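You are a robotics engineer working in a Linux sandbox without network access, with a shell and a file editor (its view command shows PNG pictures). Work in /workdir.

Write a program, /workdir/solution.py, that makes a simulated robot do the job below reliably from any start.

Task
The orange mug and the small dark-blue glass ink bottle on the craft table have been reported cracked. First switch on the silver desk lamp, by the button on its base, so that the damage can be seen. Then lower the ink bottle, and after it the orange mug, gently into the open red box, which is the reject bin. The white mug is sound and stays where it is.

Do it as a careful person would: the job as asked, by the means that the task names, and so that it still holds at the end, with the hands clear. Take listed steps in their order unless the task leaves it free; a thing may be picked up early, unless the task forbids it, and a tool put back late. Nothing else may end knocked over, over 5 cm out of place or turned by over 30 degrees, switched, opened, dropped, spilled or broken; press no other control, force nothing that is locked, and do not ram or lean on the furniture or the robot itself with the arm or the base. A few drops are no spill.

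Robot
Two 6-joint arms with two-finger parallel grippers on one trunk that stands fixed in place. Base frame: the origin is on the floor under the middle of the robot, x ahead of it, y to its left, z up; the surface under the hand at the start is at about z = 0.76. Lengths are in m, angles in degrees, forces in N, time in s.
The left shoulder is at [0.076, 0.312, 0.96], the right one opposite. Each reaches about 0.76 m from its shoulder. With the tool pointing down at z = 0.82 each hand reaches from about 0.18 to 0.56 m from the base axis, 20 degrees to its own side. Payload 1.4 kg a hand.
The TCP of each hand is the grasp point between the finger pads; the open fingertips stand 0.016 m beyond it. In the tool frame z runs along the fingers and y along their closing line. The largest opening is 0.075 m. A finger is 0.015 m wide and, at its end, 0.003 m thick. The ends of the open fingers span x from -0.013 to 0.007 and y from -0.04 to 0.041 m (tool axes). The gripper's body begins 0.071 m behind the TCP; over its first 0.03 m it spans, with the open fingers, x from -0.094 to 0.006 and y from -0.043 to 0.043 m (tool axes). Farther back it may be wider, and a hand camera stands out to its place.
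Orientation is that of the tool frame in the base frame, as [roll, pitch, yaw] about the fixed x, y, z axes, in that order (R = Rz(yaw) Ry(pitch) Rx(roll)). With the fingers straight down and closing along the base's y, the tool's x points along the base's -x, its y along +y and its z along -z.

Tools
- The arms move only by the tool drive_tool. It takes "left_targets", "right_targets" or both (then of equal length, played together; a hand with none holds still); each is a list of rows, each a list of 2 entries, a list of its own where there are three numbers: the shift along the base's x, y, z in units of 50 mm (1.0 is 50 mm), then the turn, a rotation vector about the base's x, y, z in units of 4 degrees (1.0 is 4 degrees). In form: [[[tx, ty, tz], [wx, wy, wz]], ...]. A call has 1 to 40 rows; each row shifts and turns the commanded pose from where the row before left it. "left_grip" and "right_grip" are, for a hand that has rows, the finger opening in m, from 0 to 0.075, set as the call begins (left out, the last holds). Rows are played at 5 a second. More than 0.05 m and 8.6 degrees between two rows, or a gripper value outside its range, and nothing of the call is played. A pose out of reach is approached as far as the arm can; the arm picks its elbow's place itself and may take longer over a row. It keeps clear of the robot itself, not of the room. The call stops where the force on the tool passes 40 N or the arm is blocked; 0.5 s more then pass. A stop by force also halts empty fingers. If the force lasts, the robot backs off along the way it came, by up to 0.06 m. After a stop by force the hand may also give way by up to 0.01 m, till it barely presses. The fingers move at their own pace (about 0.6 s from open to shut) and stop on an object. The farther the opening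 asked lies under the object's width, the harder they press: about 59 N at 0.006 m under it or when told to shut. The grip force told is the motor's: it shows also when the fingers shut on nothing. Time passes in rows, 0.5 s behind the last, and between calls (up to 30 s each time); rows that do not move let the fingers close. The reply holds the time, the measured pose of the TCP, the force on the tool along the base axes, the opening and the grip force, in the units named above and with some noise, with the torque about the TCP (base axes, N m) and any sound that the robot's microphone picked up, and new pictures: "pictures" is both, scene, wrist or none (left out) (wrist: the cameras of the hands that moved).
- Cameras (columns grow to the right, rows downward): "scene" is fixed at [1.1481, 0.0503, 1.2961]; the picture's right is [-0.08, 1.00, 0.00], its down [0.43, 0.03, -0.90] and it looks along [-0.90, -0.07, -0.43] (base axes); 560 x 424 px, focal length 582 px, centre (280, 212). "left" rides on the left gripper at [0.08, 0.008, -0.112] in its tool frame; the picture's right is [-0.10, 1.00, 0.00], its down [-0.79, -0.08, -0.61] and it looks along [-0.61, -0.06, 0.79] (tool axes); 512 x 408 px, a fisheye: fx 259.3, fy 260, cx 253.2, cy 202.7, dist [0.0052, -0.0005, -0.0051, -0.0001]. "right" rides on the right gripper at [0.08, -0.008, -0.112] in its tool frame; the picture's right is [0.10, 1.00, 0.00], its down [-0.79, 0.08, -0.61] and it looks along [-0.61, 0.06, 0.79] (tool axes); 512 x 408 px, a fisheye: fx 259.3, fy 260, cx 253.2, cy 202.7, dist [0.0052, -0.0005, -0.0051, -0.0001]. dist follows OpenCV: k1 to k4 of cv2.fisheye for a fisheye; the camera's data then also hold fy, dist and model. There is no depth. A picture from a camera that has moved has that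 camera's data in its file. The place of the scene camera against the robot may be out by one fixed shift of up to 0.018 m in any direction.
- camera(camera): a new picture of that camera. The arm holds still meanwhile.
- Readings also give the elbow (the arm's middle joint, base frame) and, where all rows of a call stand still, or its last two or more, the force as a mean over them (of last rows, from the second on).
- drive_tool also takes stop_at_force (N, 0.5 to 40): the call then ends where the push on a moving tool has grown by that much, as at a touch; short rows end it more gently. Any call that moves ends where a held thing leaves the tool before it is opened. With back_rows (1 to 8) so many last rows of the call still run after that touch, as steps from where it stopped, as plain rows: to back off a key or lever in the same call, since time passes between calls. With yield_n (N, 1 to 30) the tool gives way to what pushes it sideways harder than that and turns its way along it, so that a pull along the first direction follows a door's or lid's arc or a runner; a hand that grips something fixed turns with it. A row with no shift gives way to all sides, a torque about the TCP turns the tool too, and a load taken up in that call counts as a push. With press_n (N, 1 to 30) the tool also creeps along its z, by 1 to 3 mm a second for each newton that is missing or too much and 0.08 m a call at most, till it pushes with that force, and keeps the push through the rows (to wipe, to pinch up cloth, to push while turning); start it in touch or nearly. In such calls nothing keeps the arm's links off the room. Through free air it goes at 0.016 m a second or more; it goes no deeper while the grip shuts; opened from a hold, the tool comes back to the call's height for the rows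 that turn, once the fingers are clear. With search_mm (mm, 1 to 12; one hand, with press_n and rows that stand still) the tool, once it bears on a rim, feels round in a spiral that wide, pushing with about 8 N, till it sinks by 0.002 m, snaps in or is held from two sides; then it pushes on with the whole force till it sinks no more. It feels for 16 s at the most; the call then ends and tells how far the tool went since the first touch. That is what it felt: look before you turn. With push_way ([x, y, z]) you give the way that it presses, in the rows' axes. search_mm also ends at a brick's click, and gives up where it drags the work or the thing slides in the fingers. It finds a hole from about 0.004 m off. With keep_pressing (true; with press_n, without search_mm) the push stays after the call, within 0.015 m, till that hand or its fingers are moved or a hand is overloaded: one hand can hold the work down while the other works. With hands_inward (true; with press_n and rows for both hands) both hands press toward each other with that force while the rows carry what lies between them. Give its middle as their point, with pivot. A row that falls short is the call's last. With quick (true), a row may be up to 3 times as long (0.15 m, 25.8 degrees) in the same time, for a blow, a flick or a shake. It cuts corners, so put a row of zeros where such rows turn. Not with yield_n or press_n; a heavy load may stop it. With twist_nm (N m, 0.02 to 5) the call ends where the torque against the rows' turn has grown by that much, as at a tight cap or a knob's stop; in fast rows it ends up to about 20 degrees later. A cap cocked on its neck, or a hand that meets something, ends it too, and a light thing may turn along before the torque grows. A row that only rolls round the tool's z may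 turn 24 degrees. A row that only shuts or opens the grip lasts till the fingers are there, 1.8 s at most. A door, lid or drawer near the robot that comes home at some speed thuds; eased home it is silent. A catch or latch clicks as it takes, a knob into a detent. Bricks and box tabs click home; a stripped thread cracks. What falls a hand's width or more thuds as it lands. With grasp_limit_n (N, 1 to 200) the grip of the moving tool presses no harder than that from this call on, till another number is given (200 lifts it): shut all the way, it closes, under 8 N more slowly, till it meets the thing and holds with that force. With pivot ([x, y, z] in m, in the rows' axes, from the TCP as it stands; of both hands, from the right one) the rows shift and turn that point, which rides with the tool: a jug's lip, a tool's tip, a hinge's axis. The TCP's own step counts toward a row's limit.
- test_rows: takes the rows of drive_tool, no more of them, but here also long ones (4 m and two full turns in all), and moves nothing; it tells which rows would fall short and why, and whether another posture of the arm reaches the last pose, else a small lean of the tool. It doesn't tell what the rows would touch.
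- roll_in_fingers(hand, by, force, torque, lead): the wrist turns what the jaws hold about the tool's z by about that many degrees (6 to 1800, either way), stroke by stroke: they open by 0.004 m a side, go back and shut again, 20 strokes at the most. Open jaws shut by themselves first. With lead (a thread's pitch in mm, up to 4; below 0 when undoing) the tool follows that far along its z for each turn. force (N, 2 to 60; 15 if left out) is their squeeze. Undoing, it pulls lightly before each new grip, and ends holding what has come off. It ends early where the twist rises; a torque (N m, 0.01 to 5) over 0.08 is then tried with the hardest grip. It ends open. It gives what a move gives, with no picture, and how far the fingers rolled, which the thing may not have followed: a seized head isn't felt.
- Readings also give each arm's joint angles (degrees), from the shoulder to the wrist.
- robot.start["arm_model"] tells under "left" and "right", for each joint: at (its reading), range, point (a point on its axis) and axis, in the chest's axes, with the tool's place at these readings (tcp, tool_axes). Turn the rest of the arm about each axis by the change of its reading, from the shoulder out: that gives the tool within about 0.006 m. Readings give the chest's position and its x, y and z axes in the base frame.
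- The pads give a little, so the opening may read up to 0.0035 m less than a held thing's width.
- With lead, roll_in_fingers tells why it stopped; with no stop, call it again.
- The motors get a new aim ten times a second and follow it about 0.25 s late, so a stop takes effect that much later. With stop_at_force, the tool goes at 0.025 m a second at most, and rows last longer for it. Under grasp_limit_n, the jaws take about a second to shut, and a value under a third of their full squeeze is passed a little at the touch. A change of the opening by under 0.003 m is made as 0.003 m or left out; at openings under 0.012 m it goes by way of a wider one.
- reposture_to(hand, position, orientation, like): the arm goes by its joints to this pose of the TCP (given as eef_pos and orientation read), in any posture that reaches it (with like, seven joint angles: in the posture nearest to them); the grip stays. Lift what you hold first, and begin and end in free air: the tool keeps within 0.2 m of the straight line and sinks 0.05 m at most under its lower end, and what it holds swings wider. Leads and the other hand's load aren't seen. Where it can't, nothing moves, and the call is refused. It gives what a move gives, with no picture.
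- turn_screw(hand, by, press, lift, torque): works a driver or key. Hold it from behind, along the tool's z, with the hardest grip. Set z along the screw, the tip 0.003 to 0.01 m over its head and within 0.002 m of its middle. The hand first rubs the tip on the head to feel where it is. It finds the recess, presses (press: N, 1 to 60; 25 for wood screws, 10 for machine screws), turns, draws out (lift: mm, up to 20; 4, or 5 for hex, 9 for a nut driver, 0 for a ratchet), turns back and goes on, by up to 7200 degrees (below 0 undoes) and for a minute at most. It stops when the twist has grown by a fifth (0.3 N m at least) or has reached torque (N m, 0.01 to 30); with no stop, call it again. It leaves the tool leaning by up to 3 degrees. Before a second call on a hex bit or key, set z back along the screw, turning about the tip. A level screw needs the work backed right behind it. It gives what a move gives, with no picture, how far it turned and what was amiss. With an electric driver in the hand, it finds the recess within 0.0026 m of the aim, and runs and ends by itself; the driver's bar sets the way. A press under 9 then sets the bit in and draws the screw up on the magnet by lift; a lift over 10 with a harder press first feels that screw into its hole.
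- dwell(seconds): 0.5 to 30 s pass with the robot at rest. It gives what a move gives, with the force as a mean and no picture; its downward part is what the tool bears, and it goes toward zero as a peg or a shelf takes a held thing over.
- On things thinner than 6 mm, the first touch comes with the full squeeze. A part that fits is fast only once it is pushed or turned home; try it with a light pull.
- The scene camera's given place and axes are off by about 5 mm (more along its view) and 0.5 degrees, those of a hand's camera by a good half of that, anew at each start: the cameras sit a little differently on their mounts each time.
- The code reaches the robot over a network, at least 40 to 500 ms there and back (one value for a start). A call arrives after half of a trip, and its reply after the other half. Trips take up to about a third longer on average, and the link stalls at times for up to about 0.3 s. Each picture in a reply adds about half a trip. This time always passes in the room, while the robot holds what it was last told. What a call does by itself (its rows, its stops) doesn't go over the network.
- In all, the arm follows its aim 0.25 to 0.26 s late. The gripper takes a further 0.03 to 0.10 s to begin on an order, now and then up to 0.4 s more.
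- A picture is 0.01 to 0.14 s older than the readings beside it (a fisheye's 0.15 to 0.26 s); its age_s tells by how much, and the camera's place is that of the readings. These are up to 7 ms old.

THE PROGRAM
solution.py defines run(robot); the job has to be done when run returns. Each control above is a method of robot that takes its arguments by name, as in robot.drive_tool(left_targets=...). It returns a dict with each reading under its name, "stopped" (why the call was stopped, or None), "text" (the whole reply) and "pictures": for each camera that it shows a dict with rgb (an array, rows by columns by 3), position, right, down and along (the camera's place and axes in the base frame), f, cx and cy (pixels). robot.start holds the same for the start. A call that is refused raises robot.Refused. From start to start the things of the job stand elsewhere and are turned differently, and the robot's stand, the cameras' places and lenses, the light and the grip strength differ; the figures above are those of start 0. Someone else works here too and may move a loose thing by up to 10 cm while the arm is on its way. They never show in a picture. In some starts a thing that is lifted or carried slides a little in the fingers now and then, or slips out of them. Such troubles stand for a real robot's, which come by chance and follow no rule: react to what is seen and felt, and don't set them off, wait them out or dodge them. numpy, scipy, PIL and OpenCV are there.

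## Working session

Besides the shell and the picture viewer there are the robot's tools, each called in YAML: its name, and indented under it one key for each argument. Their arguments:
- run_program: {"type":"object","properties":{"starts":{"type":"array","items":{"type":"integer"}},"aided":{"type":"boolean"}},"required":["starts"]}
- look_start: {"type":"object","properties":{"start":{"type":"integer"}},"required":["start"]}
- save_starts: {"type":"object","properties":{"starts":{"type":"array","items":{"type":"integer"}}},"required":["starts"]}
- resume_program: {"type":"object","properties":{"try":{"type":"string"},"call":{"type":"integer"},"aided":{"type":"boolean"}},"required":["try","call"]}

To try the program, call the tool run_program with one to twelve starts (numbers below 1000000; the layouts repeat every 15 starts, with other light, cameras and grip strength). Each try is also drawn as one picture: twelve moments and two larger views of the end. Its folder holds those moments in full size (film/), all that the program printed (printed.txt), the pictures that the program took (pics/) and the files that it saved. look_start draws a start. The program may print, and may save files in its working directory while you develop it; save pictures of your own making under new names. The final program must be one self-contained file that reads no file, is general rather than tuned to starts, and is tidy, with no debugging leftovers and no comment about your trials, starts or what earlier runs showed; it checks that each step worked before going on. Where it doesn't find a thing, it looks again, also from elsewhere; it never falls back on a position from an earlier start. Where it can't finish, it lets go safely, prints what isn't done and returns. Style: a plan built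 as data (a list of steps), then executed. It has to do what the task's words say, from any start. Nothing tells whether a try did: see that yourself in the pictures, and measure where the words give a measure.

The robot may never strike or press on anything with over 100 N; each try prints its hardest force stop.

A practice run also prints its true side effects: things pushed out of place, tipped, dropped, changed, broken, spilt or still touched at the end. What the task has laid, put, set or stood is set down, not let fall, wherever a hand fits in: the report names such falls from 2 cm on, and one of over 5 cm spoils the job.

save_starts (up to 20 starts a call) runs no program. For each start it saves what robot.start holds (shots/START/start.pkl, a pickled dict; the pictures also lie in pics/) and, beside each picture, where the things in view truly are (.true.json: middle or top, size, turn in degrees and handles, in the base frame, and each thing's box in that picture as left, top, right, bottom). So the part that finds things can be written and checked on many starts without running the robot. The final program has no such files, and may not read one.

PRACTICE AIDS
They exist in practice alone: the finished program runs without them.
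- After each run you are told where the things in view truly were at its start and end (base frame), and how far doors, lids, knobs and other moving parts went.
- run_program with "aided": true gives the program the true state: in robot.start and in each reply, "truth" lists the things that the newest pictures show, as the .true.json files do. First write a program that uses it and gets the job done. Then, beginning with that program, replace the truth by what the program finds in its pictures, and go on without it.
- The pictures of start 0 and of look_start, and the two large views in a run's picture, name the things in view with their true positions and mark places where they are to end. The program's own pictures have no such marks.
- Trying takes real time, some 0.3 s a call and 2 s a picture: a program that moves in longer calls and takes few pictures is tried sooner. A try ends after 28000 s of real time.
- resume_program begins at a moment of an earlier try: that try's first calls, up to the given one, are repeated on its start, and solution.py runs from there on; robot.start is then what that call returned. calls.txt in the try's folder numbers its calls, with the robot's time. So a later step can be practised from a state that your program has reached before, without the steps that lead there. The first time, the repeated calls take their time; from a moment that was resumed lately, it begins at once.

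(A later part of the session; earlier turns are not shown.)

```bash
cd /workdir && cat src/z_debug.py src/y_sabotage.py && cat dev/brief.py && cat runs/026_start301/printed.txt
```

```text
# ---- debug hooks (development only)
import copy, pickle, time, builtins
def print(*a, **k):
    with open("log.txt", "a") as f: builtins.print(*a, **k, file=f)
    if str(a[0]).startswith(("Trouble", "Not done")): builtins.print(*a, **k)
_DBG = dict(truth={}, looks=[], n=0)
def _true_places():
    T = _DBG["truth"]; P = {}
    for n, k in (("box", "open gift box"), ("mug", "gift mug"), ("bottle", "blue ink bottle")):
        if k in T:
            t = T[k]; a = t["yaw"] * DEG; c = np.array(t["centre"])
            if n == "mug" and t["tilt"] < 45: c = c - 0.0195 * np.array([np.cos(a), np.sin(a), 0])
            P[n] = np.r_[c[:2], a, c[2] - {"box": .04, "mug": .045, "bottle": .034}[n], t["tilt"]]
    if "desk lamp switch" in T and "desk lamp" in T:
        a = T["desk lamp"]["yaw"] * DEG + np.arctan2(-0.03, 0.047); b = np.array(T["desk lamp switch"]["centre"])
        P["lamp"] = np.r_[(b - yawed(a) @ BUTTON)[:2], a, TABLE, 0]
    return P
class _Robot:
    def __init__(s, r):
        s.r, s.start, s.Refused = r, r.start, r.Refused; s.note(r.start)
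    def note(s, rep):
        for t in rep.get("truth") or []: _DBG["truth"][t["name"]] = t
    def camera(s, **k):
        rep = s.r.camera(**k); _DBG["n"] += 1; _DBG["cam"] = _DBG.get("cam", 0) + 1; s.note(rep); _DBG["pic"] = rep["pictures"][k["camera"]]; return rep
    def drive_tool(s, **k):
        rep = s.r.drive_tool(**k); _DBG["n"] += 1; s.note(rep); _DBG["rep"] = rep; return rep
_drive, _look, _run, _best = Arm.drive, Scene.look, run, best_pose
def _d(self, aims, grip=None, pause=2, **o):
    import sys
    who = [sys._getframe(i).f_code.co_name for i in (1, 2, 3)]; goal = sys._getframe(1).f_locals.get("goal"); stop = "?"
    try:
        stop = _drive(self, aims, grip, pause, **o); return stop
    finally:
        r = _DBG["rep"]; heard = [l[:120] for l in r["text"].split("\n") if not l.startswith(("left_", "right_", "chest", "truth", "clock", "right joints allow", "left joints allow")) and l.strip()]
        off = "" if goal is None else "off %s %.1fdeg" % (((self.pose.origin - goal.origin) * 1000).round(1), np.linalg.norm(self.pose.step_to(goal)[:3]) / DEG)
        print(f"#{_DBG['n']} t={r['clock']} {self.side[0]} {'<'.join(who)} at {self.pose.origin.round(3)} {off} gap {self.gap} sq {self.squeeze} F {r[self.side + '_force']} q3 {self.joints[2] / DEG:.0f} sag {(self.sag[1:4] / DEG).round(1)}",
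              "foot %.1f" % ((((self.pose @ self.hold).points(load_balls(self.held)[:, :3])[:, 2].min()) - TABLE) * 1000) if self.held else "", (r["stopped"] or stop or "")[:75], *heard)
def _l(self, arm, **k):
    snap = copy.deepcopy(self.__dict__), {a: copy.deepcopy(b) for a, b in arm.__dict__.items() if a != "robot"}
    t0 = time.process_time(); seen = _look(self, arm, **k); P = _true_places(); out = []
    for n in sorted(seen):
        if n == arm.held:
            p = arm.pose @ arm.hold; e = p.origin - (P[n][[0, 1, 3]] if n in P else 0)
            out.append(f"HELD {n} {(e * 1000).round(0)} tilt {np.arccos(min(1, p.axes[2, 2])) / DEG:.0f}/{P[n][4] if n in P else ''} in tool {(arm.hold.origin * 1000).round(0)}")
        elif n in P:
            e = self.place(n)[:3] - P[n][:3]; per = {"box": np.pi / 2, "bottle": 1e-9}.get(n, 2 * np.pi)
            out.append(f"{n}({e[0] * 1000:.0f},{e[1] * 1000:.0f},{((e[2] + per / 2) % per - per / 2) / DEG:.0f})" + (f"TILT{P[n][4]}" if P[n][4] > 3 else "") + (f"LIES{(self.place(n)[:3] * [1000, 1000, 1 / DEG]).round(0)}" if self.lies(n) else ""))
        else: out.append(f"{n}{(self.place(n) * [1000, 1000, 1 / DEG, 1]).round(0)}")
    for n, p in P.items():
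        old = _DBG.setdefault("old", {}).get(n)
        if old is not None and n != arm.held and np.linalg.norm(old[:2] - p[:2]) > 0.0025: out.append(f"TRULYMOVED {n} {((p - old)[:2] * 1000).round(0)} {(p - old)[2] / DEG:.0f}deg")
        _DBG["old"][n] = p
    print(f"#{_DBG['n']}   LOOK {arm.side[0]} err {(arm.error[:3] / DEG).round(1)} {(arm.error[3:] * 1000).round(0)}", *out, f"{time.process_time() - t0:.1f}s")
    pickle.dump(dict(scene=snap[0], arm=snap[1], k=k, pic=_DBG["pic"], truth=P, raw=copy.deepcopy(_DBG["truth"])) if 0 else dict(scene=snap[0], arm={a: (tuple(b) if isinstance(b, Pose) else b) for a, b in snap[1].items()}, k=k, pic={a: b for a, b in _DBG["pic"].items() if a != "rgb"}, truth=P, cam=_DBG["cam"]), open(f"look{_DBG['n']:03d}.pkl", "wb"))
    return seen
def best_pose(scene, arm, poses, *a, **k):
    t0 = time.process_time(); p, room = _best(scene, arm, poses, *a, **k)
    print(f"      plan {p.origin.round(3)} heading {bearing(np.cross(p.axes[:, 1], UP)) / DEG:.0f} lean {np.arccos(-p.axes[2, 2]) / DEG:.0f} room {room * 1000:.0f} {time.process_time() - t0:.1f}s"); return p, room
_grip = Arm.grip
def _g(self, gap, **o):
    def note(tag):
        _DBG["robot"].camera(camera="scene"); P = _true_places()
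        print("      TRUE", tag, *[f"{n} {(p[[0, 1, 3]] * 1000).round(0)} tilt {p[4]}" for n, p in P.items() if n != "lamp"])
    if _DBG["truth"] and gap > 0: note("before release")
    _grip(self, gap, **o)
    if _DBG["truth"] and gap > 0: note("after")
Arm.drive, Scene.look, Arm.grip = _d, _l, _g
def run(robot):
    _DBG['robot'] = _Robot(robot); _run(_DBG['robot'])


# ---- sabotage hooks (development only)
_SAB = dict(mode=SABOTAGE, done=False)
_lift0, _lower0, _home0 = Job.lift, Job.lower_into_box, Job.home_in
def _rng(job):
    return np.random.default_rng(int(abs(np.sum(job.right.robot.start["right_eef_pos"]) + np.sum(job.right.robot.start["right_force"]) + np.sum(job.right.robot.start["left_force"])) * 1e4))
def _drop(job, tilt, height, shift=np.zeros(3)):
    arm = job.right; _SAB["done"] = True
    name = arm.held
    print(f"SABOTAGE drop {name} tilt {np.round(tilt / DEG)} height {height:.3f}")
    goal = arm.pose.moved(np.r_[tilt, shift])
    foot = (goal @ arm.hold).points(load_balls(name)[:, :3])[:, 2].min() - TABLE
    arm.move(goal); arm.move(goal.shifted((height - foot) * UP))
    arm.held = None; arm.drive([], grip=min(OPEN, arm.gap + 0.015), pause=3)
    arm.move(arm.pose.shifted(0.07 * UP)); arm.held = name
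    arm.drive([], grip=0.0, pause=5)
def _lift(self):
    _lift0(self); arm = self.right; mode = _SAB["mode"].split()
    if not _SAB["done"] and mode[0] == "drop" and arm.held == mode[1]:
        r = _rng(self); _drop(self, np.r_[r.normal(size=2) * 6 * DEG, 0], r.uniform(0.04, 0.11))
_rise0 = Job.rise
def _rise(self, arm, height=ABOVE_THINGS):
    import sys
    _rise0(self, arm, height); mode = _SAB["mode"].split()
    if mode[0] == "slack" and arm.held and arm.held in mode[1:] and arm.held not in _SAB and sys._getframe(1).f_code.co_name in ("pick_up", "lift"):
        r = _rng(self); r.uniform(size=len(arm.held)); h = r.uniform(0.025, 0.085)
        if arm.pose.origin[2] - self.taken_from.origin[2] > h - 0.012 or sys._getframe(1).f_code.co_name == "lift":
            _SAB[arm.held] = True; name, arm.held = arm.held, None
            print(f"SABOTAGE slack {name} at {arm.pose.origin[2] - self.taken_from.origin[2]:.3f}")
            arm.drive([], grip=max(0.0125, arm.gap + 0.004), pause=1)
            arm.drive([], grip=0.0, pause=4, grasp_limit_n=SQUEEZE[name]); arm.held = name
            arm.drive([], pause=1)
Job.rise = _rise
def _descend(self, arm, goal, _d=Job.descend):
    mode = _SAB["mode"].split()
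    if not _SAB["done"] and mode[0] == "inbox" and arm.held == mode[1]:
        r = _rng(self); _drop(self, np.r_[r.normal(size=2) * 10 * DEG, 0], r.uniform(0.085, 0.1))
    _d(self, arm, goal)
def _home(self, arm, name, choose, stages, gap):
    mode = _SAB["mode"].split()
    if mode[0] == "moved" and name not in _SAB and name in self.scene.known:
        _SAB[name] = True; r = _rng(self); r.uniform(size=len(name)); a, d = r.uniform(-np.pi, np.pi), r.uniform(0.04, 0.1)
        print(f"SABOTAGE belief of {name} off by {d * np.cos(a):.3f} {d * np.sin(a):.3f}")
        self.scene.place(name)[:2] += [d * np.cos(a), d * np.sin(a)]
    return _home0(self, arm, name, choose, stages, gap)
def _take(self, name, _t=Job.take):
    mode = _SAB["mode"].split(); arm, scene = self.right, self.scene
    if not _SAB["done"] and mode[0] == "knock" and name == mode[1]:
        _SAB["done"] = True; r = _rng(self); foot = scene.spot(name).origin
        h, rad, far = {"bottle": (0.06, 0.016, 0.045), "mug": (0.078, 0.035, 0.06)}[name]
        for _ in range(200):
            a = r.uniform(-np.pi, np.pi); way = yawed(a)[:, 0]; axes = tool_axes(arm.outward(foot), 22 * DEG)
            ps = [Pose(axes, foot + way * s + h * UP - axes @ FINGERTIP) for s in (-rad - 0.02, far - rad)]
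            room = clearance(scene, arm, stack(ps), 0.0, name)[0].min()
            land = foot + way * (0.06 if name == "bottle" else 0.08) + 0.02 * UP
            free = min(to_thing(n if n != "lamp" else "lamp base", scene.pose(n).inverse().point(land)) for n in scene.known - {name})
            if room > 0.005 and free > 0.04 and land[0] > foot[0] - 0.03: break
        print(f"SABOTAGE knock {name} toward {a / DEG:.0f} room {room:.3f} free {free:.3f}")
        self.travel(arm, ps[0].shifted(0.07 * UP), grip=0.0); scene.look(arm)
        ps = [p.shifted(scene.spot(name).origin - foot) for p in ps]
        arm.move(ps[0]); arm.settle(ps[0], 0.003); arm.move(ps[1], 0.024); self.rise(arm)
        raise Trouble("knocked")
    _t(self, name)
Job.lift, Job.descend, Job.home_in, Job.take = _lift, _descend, _home, _take
import sys, glob, re
for r in sys.argv[1:]:
  for run in sorted(glob.glob(f'/workdir/runs/{r}')):
    print('==', run.split('/')[-1]); last = ''
    for l in open(run + ('/log.txt' if glob.glob(run + '/log.txt') else '/printed.txt')):
        l = l.rstrip()
        if re.search('Trouble|TRULYMOVED [a-z]+ .[^]]*[0-9][0-9]|Not done|stopped|reach|not seen|Error|TILT|left the|thud|crack', l) or ('heard' in l and 'click' not in l): print('  ', last if not l.startswith('#') else '', re.sub(r'err \[.*?\] \[.*?\]|F \[.*?\]|sag \[.*?\]', '', l)[:190])
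        if l.startswith('#'): last = l.split()[0]
Trouble (lower the ink bottle into the red box): the bottle slipped out of the fingers
Trouble (lower the orange mug into the red box): the mug slipped out of the fingers
```

```bash
cd /workdir && wc runs/026_start301/log.txt && cut -c1-200 runs/026_start301/log.txt | sed -n 25,140p
```

```text
  170  3659 19792 runs/026_start301/log.txt
Done: switch on the desk lamp
#22 t=26.8 l move<rise<_rise at [0.406 0.178 0.912] off [ 1.5 -0.9  2.1] 0.1deg gap 0.0 sq 45.6 F [3.7, 0.0, -0.6] q3 130 sag [-0.2 -0.2  0.2]  
#23 t=29.8 l move<travel<park_left at [0.287 0.291 0.953] off [ 3.8 -0.1  7. ] 1.3deg gap 0.0 sq 46.1 F [1.7, 0.1, 1.3] q3 139 sag [-0.2 -0.   0.1]  
#24 t=33.4 l move<travel<park_left at [0.259 0.398 0.979] off [-1.1 -1.5 -1.3] 0.7deg gap 0.0 sq 46.4 F [-0.8, -0.3, -2.7] q3 122 sag [-0.2  0.2  0.1]  
Done: take the left hand clear
      plan [0.372 0.001 0.792] heading 36 lean 18 room 22 0.0s
      plan [0.373 0.001 0.792] heading 46 lean 18 room 20 0.0s
      plan [0.372 0.001 0.792] heading 36 lean 18 room 22 0.0s
#25 t=35.6 r move<travel<home_in at [ 0.343 -0.024  0.901] off [-0.4  2.5  3.3] 0.8deg gap 0.075 sq 0.0 F [0.1, -0.6, 0.8] q3 96 sag [-0.1  0.1  0.1]  
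#26   LOOK r err [ 1.2  0.5 -0. ] [ 3. -8. -0.] bottle(7,-5,0) box(9,-6,-0) mug(8,-5,1) 0.2s
      plan [0.372 0.001 0.792] heading 36 lean 18 room 23 0.0s
#27 t=38.5 r move<settle<home_in at [0.37  0.001 0.853] off [-1.7 -0.1  0.6] 0.3deg gap 0.075 sq 0.1 F [-3.2, -3.4, 0.0] q3 88 sag [0.  0.1 0.2]  
#28   LOOK r err [1.1 0.6 0.2] [ 4. -9. -1.] bottle(7,-5,-0) box(9,-6,-0) mug(8,-4,0) 0.2s
      plan [0.372 0.001 0.792] heading 36 lean 18 room 23 0.0s
#29 t=40.6 r move<descend<_descend at [0.37  0.    0.821] off [-2.1 -0.6 -1. ] 0.3deg gap 0.075 sq 0.1 F [-0.2, -0.4, 2.7] q3 92 sag [0.1 0.1 0.2]  
#30 t=42.4 r move<descend<_descend at [0.37  0.    0.793] off [-1.8 -1.   0.2] 0.3deg gap 0.075 sq 0.1 F [-0.2, 0.6, 1.6] q3 94 sag [ 0.1 -0.1  0.2]  
#31   LOOK r err [1.2 0.5 0.3] [ 4. -8. -1.] bottle(7,-5,-0) box(9,-5,-0) 0.2s
#32 t=46.0 r grip<_g<take at [ 0.368 -0.001  0.789]  gap 0.0512 sq 17.1 F [-0.1, 0.3, 2.1] q3 95 sag [ 0.2 -0.1  0.1]  
#33 t=47.8 r move<rise<_rise at [ 0.366 -0.004  0.803] off [-2.4 -3.  -5.7] 1.4deg gap 0.0512 sq 16.9 F [1.1, 0.8, -2.7] q3 93 sag [ 0.2 -0.1  0.1] foot 13.4 
#34 t=49.5 r move<rise<_rise at [ 0.366 -0.005  0.827] off [-0.2 -1.1 -1.9] 0.1deg gap 0.0512 sq 16.6 F [-0.4, 0.1, -3.0] q3 91 sag [-0.7  0.2 -0.6] foot 37.2 
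#35 t=51.3 r move<rise<_rise at [ 0.365 -0.005  0.849] off [-0.7 -0.1  0.5] 0.2deg gap 0.0512 sq 16.9 F [0.6, -0.7, -4.0] q3 89 sag [-0.7 -0.  -0.4] foot 59.6 
SABOTAGE slack bottle at 0.060
#36 t=52.1 r _rise<pick_up<take at [ 0.367 -0.003  0.853]  gap 0.0552 sq 0.1 F [1.5, 1.0, -2.7] q3 88 sag [-0.7 -0.1 -0.4]  
#37 t=56.8 r _rise<pick_up<take at [ 0.367 -0.003  0.855]  gap 0.0 sq 28.5 F [1.8, 1.5, -1.0] q3 88 sag [-0.7 -0.1 -0.4]  
#39 t=58.8 r report_slip<drive<_d at [ 0.368 -0.003  0.855]  gap 0.0 sq 28.1 F [2.0, 1.8, -1.0] q3 88 sag [-0.7 -0.1 -0.4]  
#39 t=58.8 r _rise<pick_up<take at [ 0.368 -0.003  0.855]  gap 0.0 sq 28.1 F [2.0, 1.8, -1.0] q3 88 sag [ 0.2 -0.1  0.1]  ?
Trouble (lower the ink bottle into the red box): the bottle slipped out of the fingers
#40 t=61.1 r move<rise<_rise at [ 0.368 -0.004  0.908] off [ 0.7 -1.1 -2.1] 0.7deg gap 0.0 sq 28.4 F [-0.6, -0.5, -2.0] q3 79 sag [ 0.2 -0.1  0.1]  
#41 t=64.3 r move<travel<look_from at [ 0.23  -0.189  1.051] off [-0.1  0.8  1. ] 0.1deg gap 0.075 sq 0.1 F [-0.9, 1.2, -0.2] q3 100 sag [-0.  0. -0.]  
#42   LOOK r err [1.6 0.9 0.3] [ 2. -3.  8.] bottle(6,-5,0)TILT91.0LIES[ 322.  -30. -129.] box(10,-5,0) TRULYMOVED bottle [-54. -35.] 51deg 0.3s
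      plan [ 0.325 -0.025  0.785] heading 51 lean 10 room 38 0.0s
      plan [ 0.318 -0.026  0.792] heading -39 lean 10 room 33 0.0s
      plan [ 0.325 -0.025  0.785] heading 51 lean 10 room 38 0.0s
#43 t=68.0 r move<travel<look_from at [ 0.296 -0.053  0.884] off [-1.4  1.  -0.7] 0.4deg gap 0.075 sq 0.2 F [-1.6, -3.3, -0.2] q3 104 sag [-0.   0.1 -0.1]  
#44   LOOK r err [1.4 1.  0.1] [ 3. -8.  2.] bottle(6,-6,-0)TILT91.0LIES[ 322.  -31. -128.] box(10,-4,0) 0.8s
      plan [ 0.325 -0.026  0.785] heading 52 lean 10 room 38 0.0s
      plan [ 0.318 -0.027  0.792] heading -38 lean 10 room 32 0.0s
      plan [ 0.325 -0.026  0.785] heading 52 lean 10 room 38 0.0s
#45 t=70.3 r move<travel<home_in at [ 0.297 -0.056  0.885] off [-0.5 -1.1 -0.1] 0.3deg gap 0.0659 sq 0.0 F [-3.0, -3.8, -0.4] q3 103 sag [-0.   0.1  0. ]  
#46   LOOK r err [1.4 1.1 0.1] [ 3. -8.  2.] bottle(6,-6,0)TILT91.0LIES[ 322.  -31. -128.] box(10,-4,0) 0.3s
      plan [ 0.325 -0.027  0.785] heading 52 lean 10 room 38 0.0s
#47 t=73.3 r move<settle<home_in at [ 0.327 -0.027  0.84 ] off [ 1.8 -0.4  0.2] 0.3deg gap 0.0659 sq 0.1 F [-2.5, -3.7, 0.7] q3 97 sag [-0.  0. -0.]  
#48   LOOK r err [1.1 1.2 0.1] [ 3. -7.  1.] bottle(6,-6,0)TILT91.0LIES[ 322.  -31. -129.] box(10,-5,0) 0.3s
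      plan [ 0.326 -0.027  0.785] heading 51 lean 10 room 38 0.0s
#49 t=75.5 r move<descend<_descend at [ 0.325 -0.026  0.812] off [-1.5  0.2 -0.2] 0.4deg gap 0.0659 sq 0.0 F [0.3, 0.5, 1.1] q3 99 sag [-0.  0. -0.]  
#50 t=77.2 r move<descend<_descend at [ 0.326 -0.027  0.784] off [ 0.2 -0.7 -1. ] 0.4deg gap 0.0659 sq 0.2 F [-0.8, 0.5, 2.0] q3 102 sag [-0.   0.1 -0.1]  
#51   LOOK r err [0.8 1.4 0.1] [ 3. -7.  0.] bottle(6,-6,-0)TILT91.0LIES[ 322.  -31. -129.] box(10,-5,0) 0.3s
#52 t=80.6 r grip<_g<take at [ 0.326 -0.029  0.782]  gap 0.05 sq 19.0 F [0.3, 0.9, 1.5] q3 102 sag [-0.  -0.   0.1]  
#53 t=82.4 r move<rise<_rise at [ 0.325 -0.031  0.799] off [-1.1 -2.1 -3.5] 0.7deg gap 0.05 sq 18.6 F [-0.7, 0.2, -2.8] q3 101 sag [-0.  -0.   0.1] foot 16.1 
#54 t=84.2 r move<rise<_rise at [ 0.324 -0.031  0.822] off [-0.2  0.1  0.2] 0.1deg gap 0.05 sq 18.9 F [-0.7, -1.5, -3.5] q3 99 sag [-0.5 -0.1 -0.1] foot 39.8 
#55 t=85.8 r move<rise<_rise at [ 0.324 -0.031  0.842] off [-0.6 -0.5  0.1] 0.1deg gap 0.05 sq 18.5 F [0.0, -0.1, -3.6] q3 97 sag [-0.5  0.  -0.2] foot 59.7 
#56 t=88.2 r move<rise<_rise at [ 0.324 -0.032  0.892] off [ 0.4 -0.7 -0.8] 0.1deg gap 0.05 sq 18.9 F [0.1, 0.8, -2.5] q3 90 sag [-0.5 -0.1 -0.1] foot 109.1 
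#57   LOOK r err [0.9 1.3 0.1] [ 3. -6.  1.] HELD bottle [27. 22. 35.] tilt 90/90.0 in tool [-31.  -0.   2.] box(10,-5,0) 0.2s
      plan [ 0.431 -0.258  0.786] heading 6 lean 18 room 12 1.0s
#58 t=93.8 r move<travel<home_in at [ 0.399 -0.261  0.906] off [-1.6  0.5 -0.1] 0.4deg gap 0.05 sq 18.7 F [-3.3, 0.5, -2.1] q3 100 sag [-0.5 -0.1 -0.1] foot 124.3 
#59   LOOK r err [ 1.8  0.1 -0.4] [ 6. -2.  2.] HELD bottle [41. -0. 37.] tilt 91/91.0 in tool [-30.  -0.   2.] box(9,-5,-0) mug(8,-5,0) 0.2s
      plan [ 0.415 -0.257  0.786] heading 6 lean 18 room 13 1.1s
#60 t=97.0 r move<settle<home_in at [ 0.417 -0.255  0.881] off [ 1.6  2.3 -0.7] 0.8deg gap 0.05 sq 18.9 F [-3.3, -1.9, -1.1] q3 99 sag [-0.4 -0.2 -0.1] foot 98.7 
#61   LOOK r err [ 1.8 -0.  -0.4] [ 7. -3.  2.] HELD bottle [40. -0. 37.] tilt 91/91.0 in tool [-30.  -0.   1.] box(9,-4,-0) mug(8,-5,0) 0.2s
      plan [ 0.416 -0.257  0.786] heading 6 lean 18 room 13 1.0s
#62 t=100.0 r move<descend<_descend at [ 0.417 -0.256  0.855] off [-0.3  0.2  0.3] 0.4deg gap 0.05 sq 19.2 F [-0.9, 0.0, 0.8] q3 103 sag [-0.4 -0.2  0.1] foot 73.3 
#63 t=101.8 r move<descend<_descend at [ 0.416 -0.256  0.83 ] off [-0.3  0.2  0.1] 0.3deg gap 0.05 sq 18.9 F [1.1, -0.2, 0.1] q3 105 sag [-0.3 -0.4  0.2] foot 47.9 
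#64 t=103.6 r move<descend<_descend at [ 0.415 -0.256  0.804] off [-0.8  0.8 -0.7] 0.2deg gap 0.05 sq 18.7 F [-1.1, -1.4, 0.8] q3 107 sag [-0.2 -0.4  0.2] foot 21.7 
#65   LOOK r err [ 1.9 -0.3 -0.5] [ 7. -5.  1.] box(9,-4,0) 0.2s
#66 t=106.1 r move<set_down<lower_into_box at [ 0.416 -0.257  0.79 ] off [0.3 0.3 3.8] 0.2deg gap 0.05 sq 18.9 F [-0.7, -0.8, 3.5] q3 107 sag [-0.2 -0.4  0.2] foot 7.7 
#67 t=107.4 r push<set_down<lower_into_box at [ 0.415 -0.257  0.789]  gap 0.05 sq 18.3 F [2.8, 0.7, 5.0] q3 108 sag [-0.  -0.   0.1] foot 7.3 
#68 t=108.8 r push<set_down<lower_into_box at [ 0.416 -0.257  0.79 ]  gap 0.05 sq 18.8 F [1.2, 0.5, 1.3] q3 108 sag [-0.  -0.   0.1] foot 7.9 
      TRUE before release box [ 432. -226.  760.] tilt 0.0 mug [490.  30. 760.] tilt 0.0 bottle [ 405. -253.  758.] tilt 90.0
#70 t=110.9 r grip<_g<set_down at [ 0.416 -0.259  0.792]  gap 0.0617 sq 0.0 F [1.0, 0.7, 2.2] q3 108 sag [-0.  -0.   0.1]  
      TRUE after box [ 432. -223.  760.] tilt 0.0 mug [490.  30. 760.] tilt 0.0 bottle [ 405. -257.  755.] tilt 91.0
#72 t=114.5 r move<rise<_rise at [ 0.412 -0.225  0.903] off [-1.2  0.9 -1.9] 0.5deg gap 0.0619 sq 0.1 F [0.4, 0.0, -2.6] q3 93 sag [-0.  -0.   0.1]  
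#73 t=116.5 r move<travel<look_from at [ 0.393 -0.239  0.98 ] off [1.1 0.3 0.2] 0.3deg gap 0.075 sq 0.1 F [0.0, 0.6, -3.2] q3 93 sag [-0.1 -0.1  0. ]  
#74   LOOK r err [ 1.9 -0.2  0.1] [ 6. -5.  5.] bottle(6,-7,0)TILT91.0LIES[ 411. -264. -174.] box(9,-7,0) mug(8,-5,-0) TRULYMOVED box [0. 3.] 0deg TRULYMOVED bottle [ 0. -4.] 0deg 0.7s
Done: lower the ink bottle into the red box
      plan [ 0.508 -0.003  0.835] heading 34 lean 20 room 18 0.1s
      plan [ 0.508 -0.003  0.835] heading 34 lean 20 room 18 0.1s
#75 t=120.4 r move<travel<home_in at [ 0.475 -0.025  0.927] off [0.3 0.3 1.9] 0.3deg gap 0.0389 sq 0.0 F [-5.6, -3.9, -1.6] q3 54 sag [-0.1 -0.   0.1]  
#76   LOOK r err [1.4 0.1 0.2] [ 5. -8. -1.] box(9,-6,0) mug(8,-5,0) 0.2s
      plan [ 0.503 -0.005  0.835] heading 24 lean 20 room 18 0.1s
#77 t=123.1 r move<settle<home_in at [ 0.503 -0.005  0.882] off [-0.4  0.1  2.1] 0.2deg gap 0.0389 sq 0.0 F [-5.9, -4.7, -1.5] q3 40 sag [-0.1  0.1 -0. ]  
#78   LOOK r err [1.3 0.4 0.3] [ 6. -8. -2.] box(9,-6,0) mug(8,-5,0) 0.2s
      plan [ 0.503 -0.005  0.835] heading 24 lean 20 room 18 0.1s
#79 t=125.2 r move<descend<_descend at [ 0.503 -0.004  0.855] off [-0.8  0.3 -3.2] 0.4deg gap 0.0389 sq 0.1 F [2.7, 0.8, -0.2] q3 47 sag [-0.1  0.2 -0.1]  
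#80 t=126.8 r move<descend<_descend at [ 0.504 -0.006  0.835] off [ 0.6 -1.4 -0.4] 0.1deg gap 0.0389 sq 0.1 F [1.9, 1.5, -0.2] q3 52 sag [-0.2  0.1 -0. ]  
#81   LOOK r err [1.1 0.6 0.4] [ 5. -7. -3.] box(9,-6,0) mug(8,-6,0) 0.1s
#82 t=129.3 r grip<_g<take at [ 0.503 -0.006  0.834]  gap 0.0065 sq 59.6 F [0.7, 1.3, 0.7] q3 52 sag [-0.1 -0.   0. ]  
#83 t=131.1 r move<rise<_rise at [ 0.497 -0.01   0.846] off [-6.4 -4.2 -7.8] 2.1deg gap 0.0065 sq 59.7 F [-3.5, -3.7, -4.0] q3 49 sag [-0.1 -0.   0. ] foot 10.5 
#84 t=132.9 r move<rise<_rise at [ 0.497 -0.01   0.87 ] off [ 0.2  0.  -3.6] 0.4deg gap 0.0065 sq 60.1 F [-4.3, -4.1, -3.7] q3 41 sag [-0.5 -0.6 -0.8] foot 34.3 
SABOTAGE slack mug at 0.036
#85 t=133.9 r _rise<pick_up<take at [ 0.499 -0.008  0.871]  gap 0.0126 sq 0.1 F [1.9, 1.0, -0.2] q3 42 sag [-1.  -0.2 -1. ]  
#86 t=135.4 r _rise<pick_up<take at [ 0.499 -0.008  0.871]  gap 0.0 sq 46.2 F [-1.2, -0.2, -1.4] q3 41 sag [-1.  -0.2 -1. ]  
#88 t=137.4 r report_slip<drive<_d at [ 0.5   -0.008  0.872]  gap 0.0 sq 45.9 F [-1.5, 0.9, -1.6] q3 41 sag [-1.  -0.2 -1. ]  
#88 t=137.4 r _rise<pick_up<take at [ 0.5   -0.008  0.872]  gap 0.0 sq 45.9 F [-1.5, 0.9, -1.6] q3 41 sag [-0.1 -0.   0. ]  ?
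Trouble (lower the orange mug into the red box): the mug slipped out of the fingers
#89 t=139.3 r move<rise<_rise at [ 0.491 -0.014  0.909] off [-0.4 -0.9 -1.4] 0.3deg gap 0.0 sq 46.1 F [0.0, -1.7, -1.9] q3 38 sag [-0.1 -0.   0. ]  
#90 t=143.1 r move<travel<look_from at [ 0.228 -0.191  1.051] off [-2.5 -1.   0.9] 0.1deg gap 0.0743 sq 0.1 F [1.1, 0.3, 1.4] q3 100 sag [-0.1 -0.1  0. ]  
#91   LOOK r err [1.4 0.7 0.3] [ 1. -5.  7.] bottle(7,-7,0)TILT91.0LIES[ 412. -264. -173.] box(10,-6,0) TRULYMOVED mug [-18.  -0.] 6deg 0.3s
#92 t=145.9 r move<travel<look_from at [ 0.33  -0.081  1.03 ] off [-0.  -0.9 -0.4] 0.2deg gap 0.0743 sq 0.1 F [-1.6, -2.7, -2.3] q3 89 sag [-0.  -0.1 -0.1]  
#93   LOOK r err [1.4 1.  0.3] [ 2. -6.  4.] bottle(7,-6,-0)TILT91.0LIES[ 412. -263. -172.] box(10,-6,0) mug(9,-3,2) 0.7s
      plan [0.494 0.    0.835] heading 40 lean 20 room 18 0.1s
      plan [0.494 0.    0.835] heading 40 lean 20 room 18 0.1s
#94 t=149.0 r move<travel<look_from at [ 0.316 -0.112  1.032] off [ 0.3 -0.4  1.5] 0.3deg gap 0.0743 sq 0.1 F [2.0, 2.4, 2.0] q3 95 sag [-0.  -0.1 -0.1]  
#95 t=151.6 r move<travel<look_from at [ 0.46  -0.026  0.938] off [-0.5 -3.   2.5] 0.2deg gap 0.0743 sq 0.0 F [-5.8, -3.5, -1.1] q3 59 sag [ 0.  -0.1 -0.1]  
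#96   LOOK r err [1.3 0.8 0.4] [ 5. -5.  0.] box(10,-6,1) mug(9,-4,2) 0.3s
      plan [ 0.494 -0.     0.835] heading 40 lean 20 room 18 0.1s
      plan [ 0.494 -0.     0.835] heading 40 lean 20 room 18 0.0s
#97 t=153.4 r move<travel<home_in at [ 0.46  -0.022  0.923] off [-0.6  0.8 -2.6] 0.4deg gap 0.0382 sq 0.1 F [1.2, 0.5, 1.9] q3 61 sag [ 0.2 -0.3 -0.1]  
#98   LOOK r err [1.2 0.7 0.5] [ 6. -7. -1.] box(10,-5,1) mug(8,-4,2) 0.2s
      plan [ 0.493 -0.001  0.835] heading 40 lean 20 room 18 0.0s
#99 t=156.1 r move<settle<home_in at [ 0.493 -0.     0.882] off [-0.1  0.5  2.1] 0.5deg gap 0.0382 sq 0.1 F [-5.9, -5.9, -2.1] q3 48 sag [ 0.2 -0.4  0. ]  
#100   LOOK r err [1.3 0.7 0.5] [ 6. -7. -2.] box(10,-5,1) mug(8,-4,2) 0.2s
      plan [ 0.493 -0.001  0.835] heading 40 lean 20 room 18 0.1s
#101 t=158.2 r move<descend<_descend at [ 0.494 -0.001  0.857] off [ 1.   0.2 -0.8] 0.3deg gap 0.0382 sq 0.0 F [-0.6, -0.2, 1.3] q3 53 sag [ 0.3 -0.3 -0. ]  
#102 t=159.9 r move<descend<_descend at [ 0.494 -0.     0.835] off [0.5 0.7 0.1] 0.1deg gap 0.0382 sq 0.1 F [-0.4, -0.4, 0.9] q3 57 sag [ 0.2 -0.4  0.1]  
#103   LOOK r err [1.4 0.8 0.5] [ 6. -7. -2.] mug(8,-4,2) 0.3s
#104 t=162.3 r grip<_g<take at [ 0.493 -0.002  0.833]  gap 0.0069 sq 60.2 F [-3.7, -2.6, 0.5] q3 57 sag [ 0.2 -0.3  0. ]  
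```

```bash
cd /workdir && grep -H "SABOTAGE\|TRUE" runs/026_start30[0-7]/log.txt | cut -c1-190; ls runs/026_start301
```

```text
runs/026_start300/log.txt:SABOTAGE slack bottle at 0.110
runs/026_start301/log.txt:SABOTAGE slack bottle at 0.060
runs/026_start301/log.txt:      TRUE before release box [ 432. -226.  760.] tilt 0.0 mug [490.  30. 760.] tilt 0.0 bottle [ 405. -253.  758.] tilt 90.0
runs/026_start301/log.txt:      TRUE after box [ 432. -223.  760.] tilt 0.0 mug [490.  30. 760.] tilt 0.0 bottle [ 405. -257.  755.] tilt 91.0
runs/026_start301/log.txt:SABOTAGE slack mug at 0.036
runs/026_start301/log.txt:      TRUE before release box [ 432. -223.  760.] tilt 0.0 mug [ 402. -184.  764.] tilt 0.0 bottle [ 405. -257.  755.] tilt 91.0
runs/026_start301/log.txt:      TRUE after box [ 432. -223.  760.] tilt 0.0 mug [ 402. -184.  764.] tilt 0.0 bottle [ 405. -257.  755.] tilt 91.0
runs/026_start302/log.txt:SABOTAGE slack bottle at 0.040
runs/026_start302/log.txt:      TRUE before release box [ 314. -239.  760.] tilt 0.0 mug [440. -20. 760.] tilt 0.0 bottle [316. -41. 760.] tilt 0.0
runs/026_start302/log.txt:      TRUE after box [ 314. -239.  760.] tilt 0.0 mug [440. -20. 760.] tilt 0.0 bottle [316. -41. 760.] tilt 0.0
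runs/026_start302/log.txt:      TRUE before release box [ 314. -239.  760.] tilt 0.0 mug [440. -20. 760.] tilt 0.0 bottle [ 275. -253.  764.] tilt 1.0
runs/026_start302/log.txt:      TRUE after box [ 314. -239.  760.] tilt 0.0 mug [440. -20. 760.] tilt 0.0 bottle [ 274. -253.  764.] tilt 0.0
runs/026_start302/log.txt:SABOTAGE slack mug at 0.113
runs/026_start302/log.txt:      TRUE before release box [ 314. -239.  760.] tilt 0.0 mug [ 345. -225.  745.] tilt 89.0 bottle [ 274. -252.  764.] tilt 0.0
runs/026_start302/log.txt:      TRUE after box [ 314. -239.  760.] tilt 0.0 mug [ 345. -225.  746.] tilt 89.0 bottle [ 274. -252.  764.] tilt 0.0
runs/026_start303/log.txt:SABOTAGE slack bottle at 0.060
runs/026_start303/log.txt:      TRUE before release box [ 354. -178.  760.] tilt 0.0 mug [488.   4. 760.] tilt 0.0 bottle [ 343. -206.  756.] tilt 90.0
runs/026_start303/log.txt:      TRUE after box [ 354. -178.  760.] tilt 0.0 mug [488.   4. 760.] tilt 0.0 bottle [ 343. -211.  755.] tilt 91.0
runs/026_start303/log.txt:SABOTAGE slack mug at 0.117
runs/026_start303/log.txt:      TRUE before release box [ 365. -101.  760.] tilt 0.0 mug [360.  68. 768.] tilt 130.0 bottle [ 354. -130.  755.] tilt 91.0
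runs/026_start303/log.txt:      TRUE after box [ 365. -101.  760.] tilt 0.0 mug [383.  70. 744.] tilt 89.0 bottle [ 354. -130.  755.] tilt 91.0
runs/026_start304/log.txt:SABOTAGE slack bottle at 0.042
runs/026_start304/log.txt:      TRUE before release box [ 455. -150.  760.] tilt 0.0 mug [540.  80. 760.] tilt 0.0 bottle [ 456. -186.  757.] tilt 90.0
runs/026_start304/log.txt:      TRUE after box [ 455. -147.  760.] tilt 0.0 mug [540.  80. 760.] tilt 0.0 bottle [ 460. -191.  755.] tilt 91.0
runs/026_start304/log.txt:SABOTAGE slack mug at 0.038
runs/026_start304/log.txt:      TRUE before release box [ 455. -147.  760.] tilt 0.0 mug [ 410. -146.  764.] tilt 0.0 bottle [ 460. -191.  755.] tilt 91.0
runs/026_start304/log.txt:      TRUE after box [ 455. -147.  760.] tilt 0.0 mug [ 410. -146.  764.] tilt 0.0 bottle [ 460. -191.  755.] tilt 91.0
runs/026_start305/log.txt:SABOTAGE slack bottle at 0.040
runs/026_start305/log.txt:      TRUE before release box [ 304. -175.  760.] tilt 0.0 mug [440. -20. 760.] tilt 0.0 bottle [313. -44. 760.] tilt 1.0
runs/026_start305/log.txt:      TRUE after box [ 304. -175.  760.] tilt 0.0 mug [440. -20. 760.] tilt 0.0 bottle [313. -44. 760.] tilt 0.0
runs/026_start305/log.txt:      TRUE before release box [ 304. -175.  760.] tilt 0.0 mug [440. -20. 760.] tilt 0.0 bottle [ 265. -196.  764.] tilt 1.0
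runs/026_start305/log.txt:      TRUE after box [ 304. -175.  760.] tilt 0.0 mug [440. -20. 760.] tilt 0.0 bottle [ 265. -195.  764.] tilt 0.0
runs/026_start305/log.txt:SABOTAGE slack mug at 0.040
runs/026_start305/log.txt:      TRUE before release box [ 304. -175.  760.] tilt 0.0 mug [ 335. -143.  764.] tilt 1.0 bottle [ 265. -195.  764.] tilt 0.0
runs/026_start305/log.txt:      TRUE after box [ 304. -175.  760.] tilt 0.0 mug [ 334. -143.  764.] tilt 0.0 bottle [ 265. -195.  764.] tilt 0.0
runs/026_start306/log.txt:SABOTAGE slack bottle at 0.039
runs/026_start306/log.txt:      TRUE before release box [ 482. -229.  760.] tilt 0.0 mug [540. -20. 760.] tilt 0.0 bottle [ 459. -208.  758.] tilt 91.0
runs/026_start306/log.txt:      TRUE after box [ 483. -231.  760.] tilt 0.0 mug [540. -20. 760.] tilt 0.0 bottle [ 458. -202.  755.] tilt 91.0
runs/026_start306/log.txt:SABOTAGE slack mug at 0.056
runs/026_start306/log.txt:      TRUE before release box [ 512. -304.  760.] tilt 0.0 mug [ 486. -342.  766.] tilt 33.0 bottle [ 488. -265.  755.] tilt 91.0
runs/026_start306/log.txt:      TRUE after box [ 512. -304.  760.] tilt 0.0 mug [ 490. -341.  764.] tilt 35.0 bottle [ 488. -265.  755.] tilt 91.0
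runs/026_start307/log.txt:SABOTAGE slack bottle at 0.059
runs/026_start307/log.txt:      TRUE before release box [ 466. -188.  760.] tilt 0.0 mug [590.  30. 760.] tilt 0.0 bottle [ 432. -215.  764.] tilt 1.0
runs/026_start307/log.txt:      TRUE after box [ 466. -188.  760.] tilt 0.0 mug [590.  30. 760.] tilt 0.0 bottle [ 432. -214.  764.] tilt 0.0
runs/026_start307/log.txt:SABOTAGE slack mug at 0.061
runs/026_start307/log.txt:      TRUE before release box [ 466. -188.  760.] tilt 0.0 mug [ 490. -162.  755.] tilt 92.0 bottle [ 432. -214.  764.] tilt 0.0
runs/026_start307/log.txt:      TRUE after box [ 466. -188.  760.] tilt 0.0 mug [ 491. -162.  746.] tilt 89.0 bottle [ 432. -214.  764.] tilt 0.0
calls.txt
film
film.png
log.txt
look004.pkl
look006.pkl
look008.pkl
look010.pkl
look012.pkl
look014.pkl
look026.pkl
look028.pkl
look031.pkl
look042.pkl
look044.pkl
look046.pkl
look048.pkl
look051.pkl
look057.pkl
look059.pkl
look061.pkl
look065.pkl
look074.pkl
look076.pkl
look078.pkl
look081.pkl
look091.pkl
look093.pkl
look096.pkl
look098.pkl
look100.pkl
look103.pkl
look109.pkl
look111.pkl
look113.pkl
look117.pkl
look126.pkl
look128.pkl
pics
printed.txt
solution.py
```

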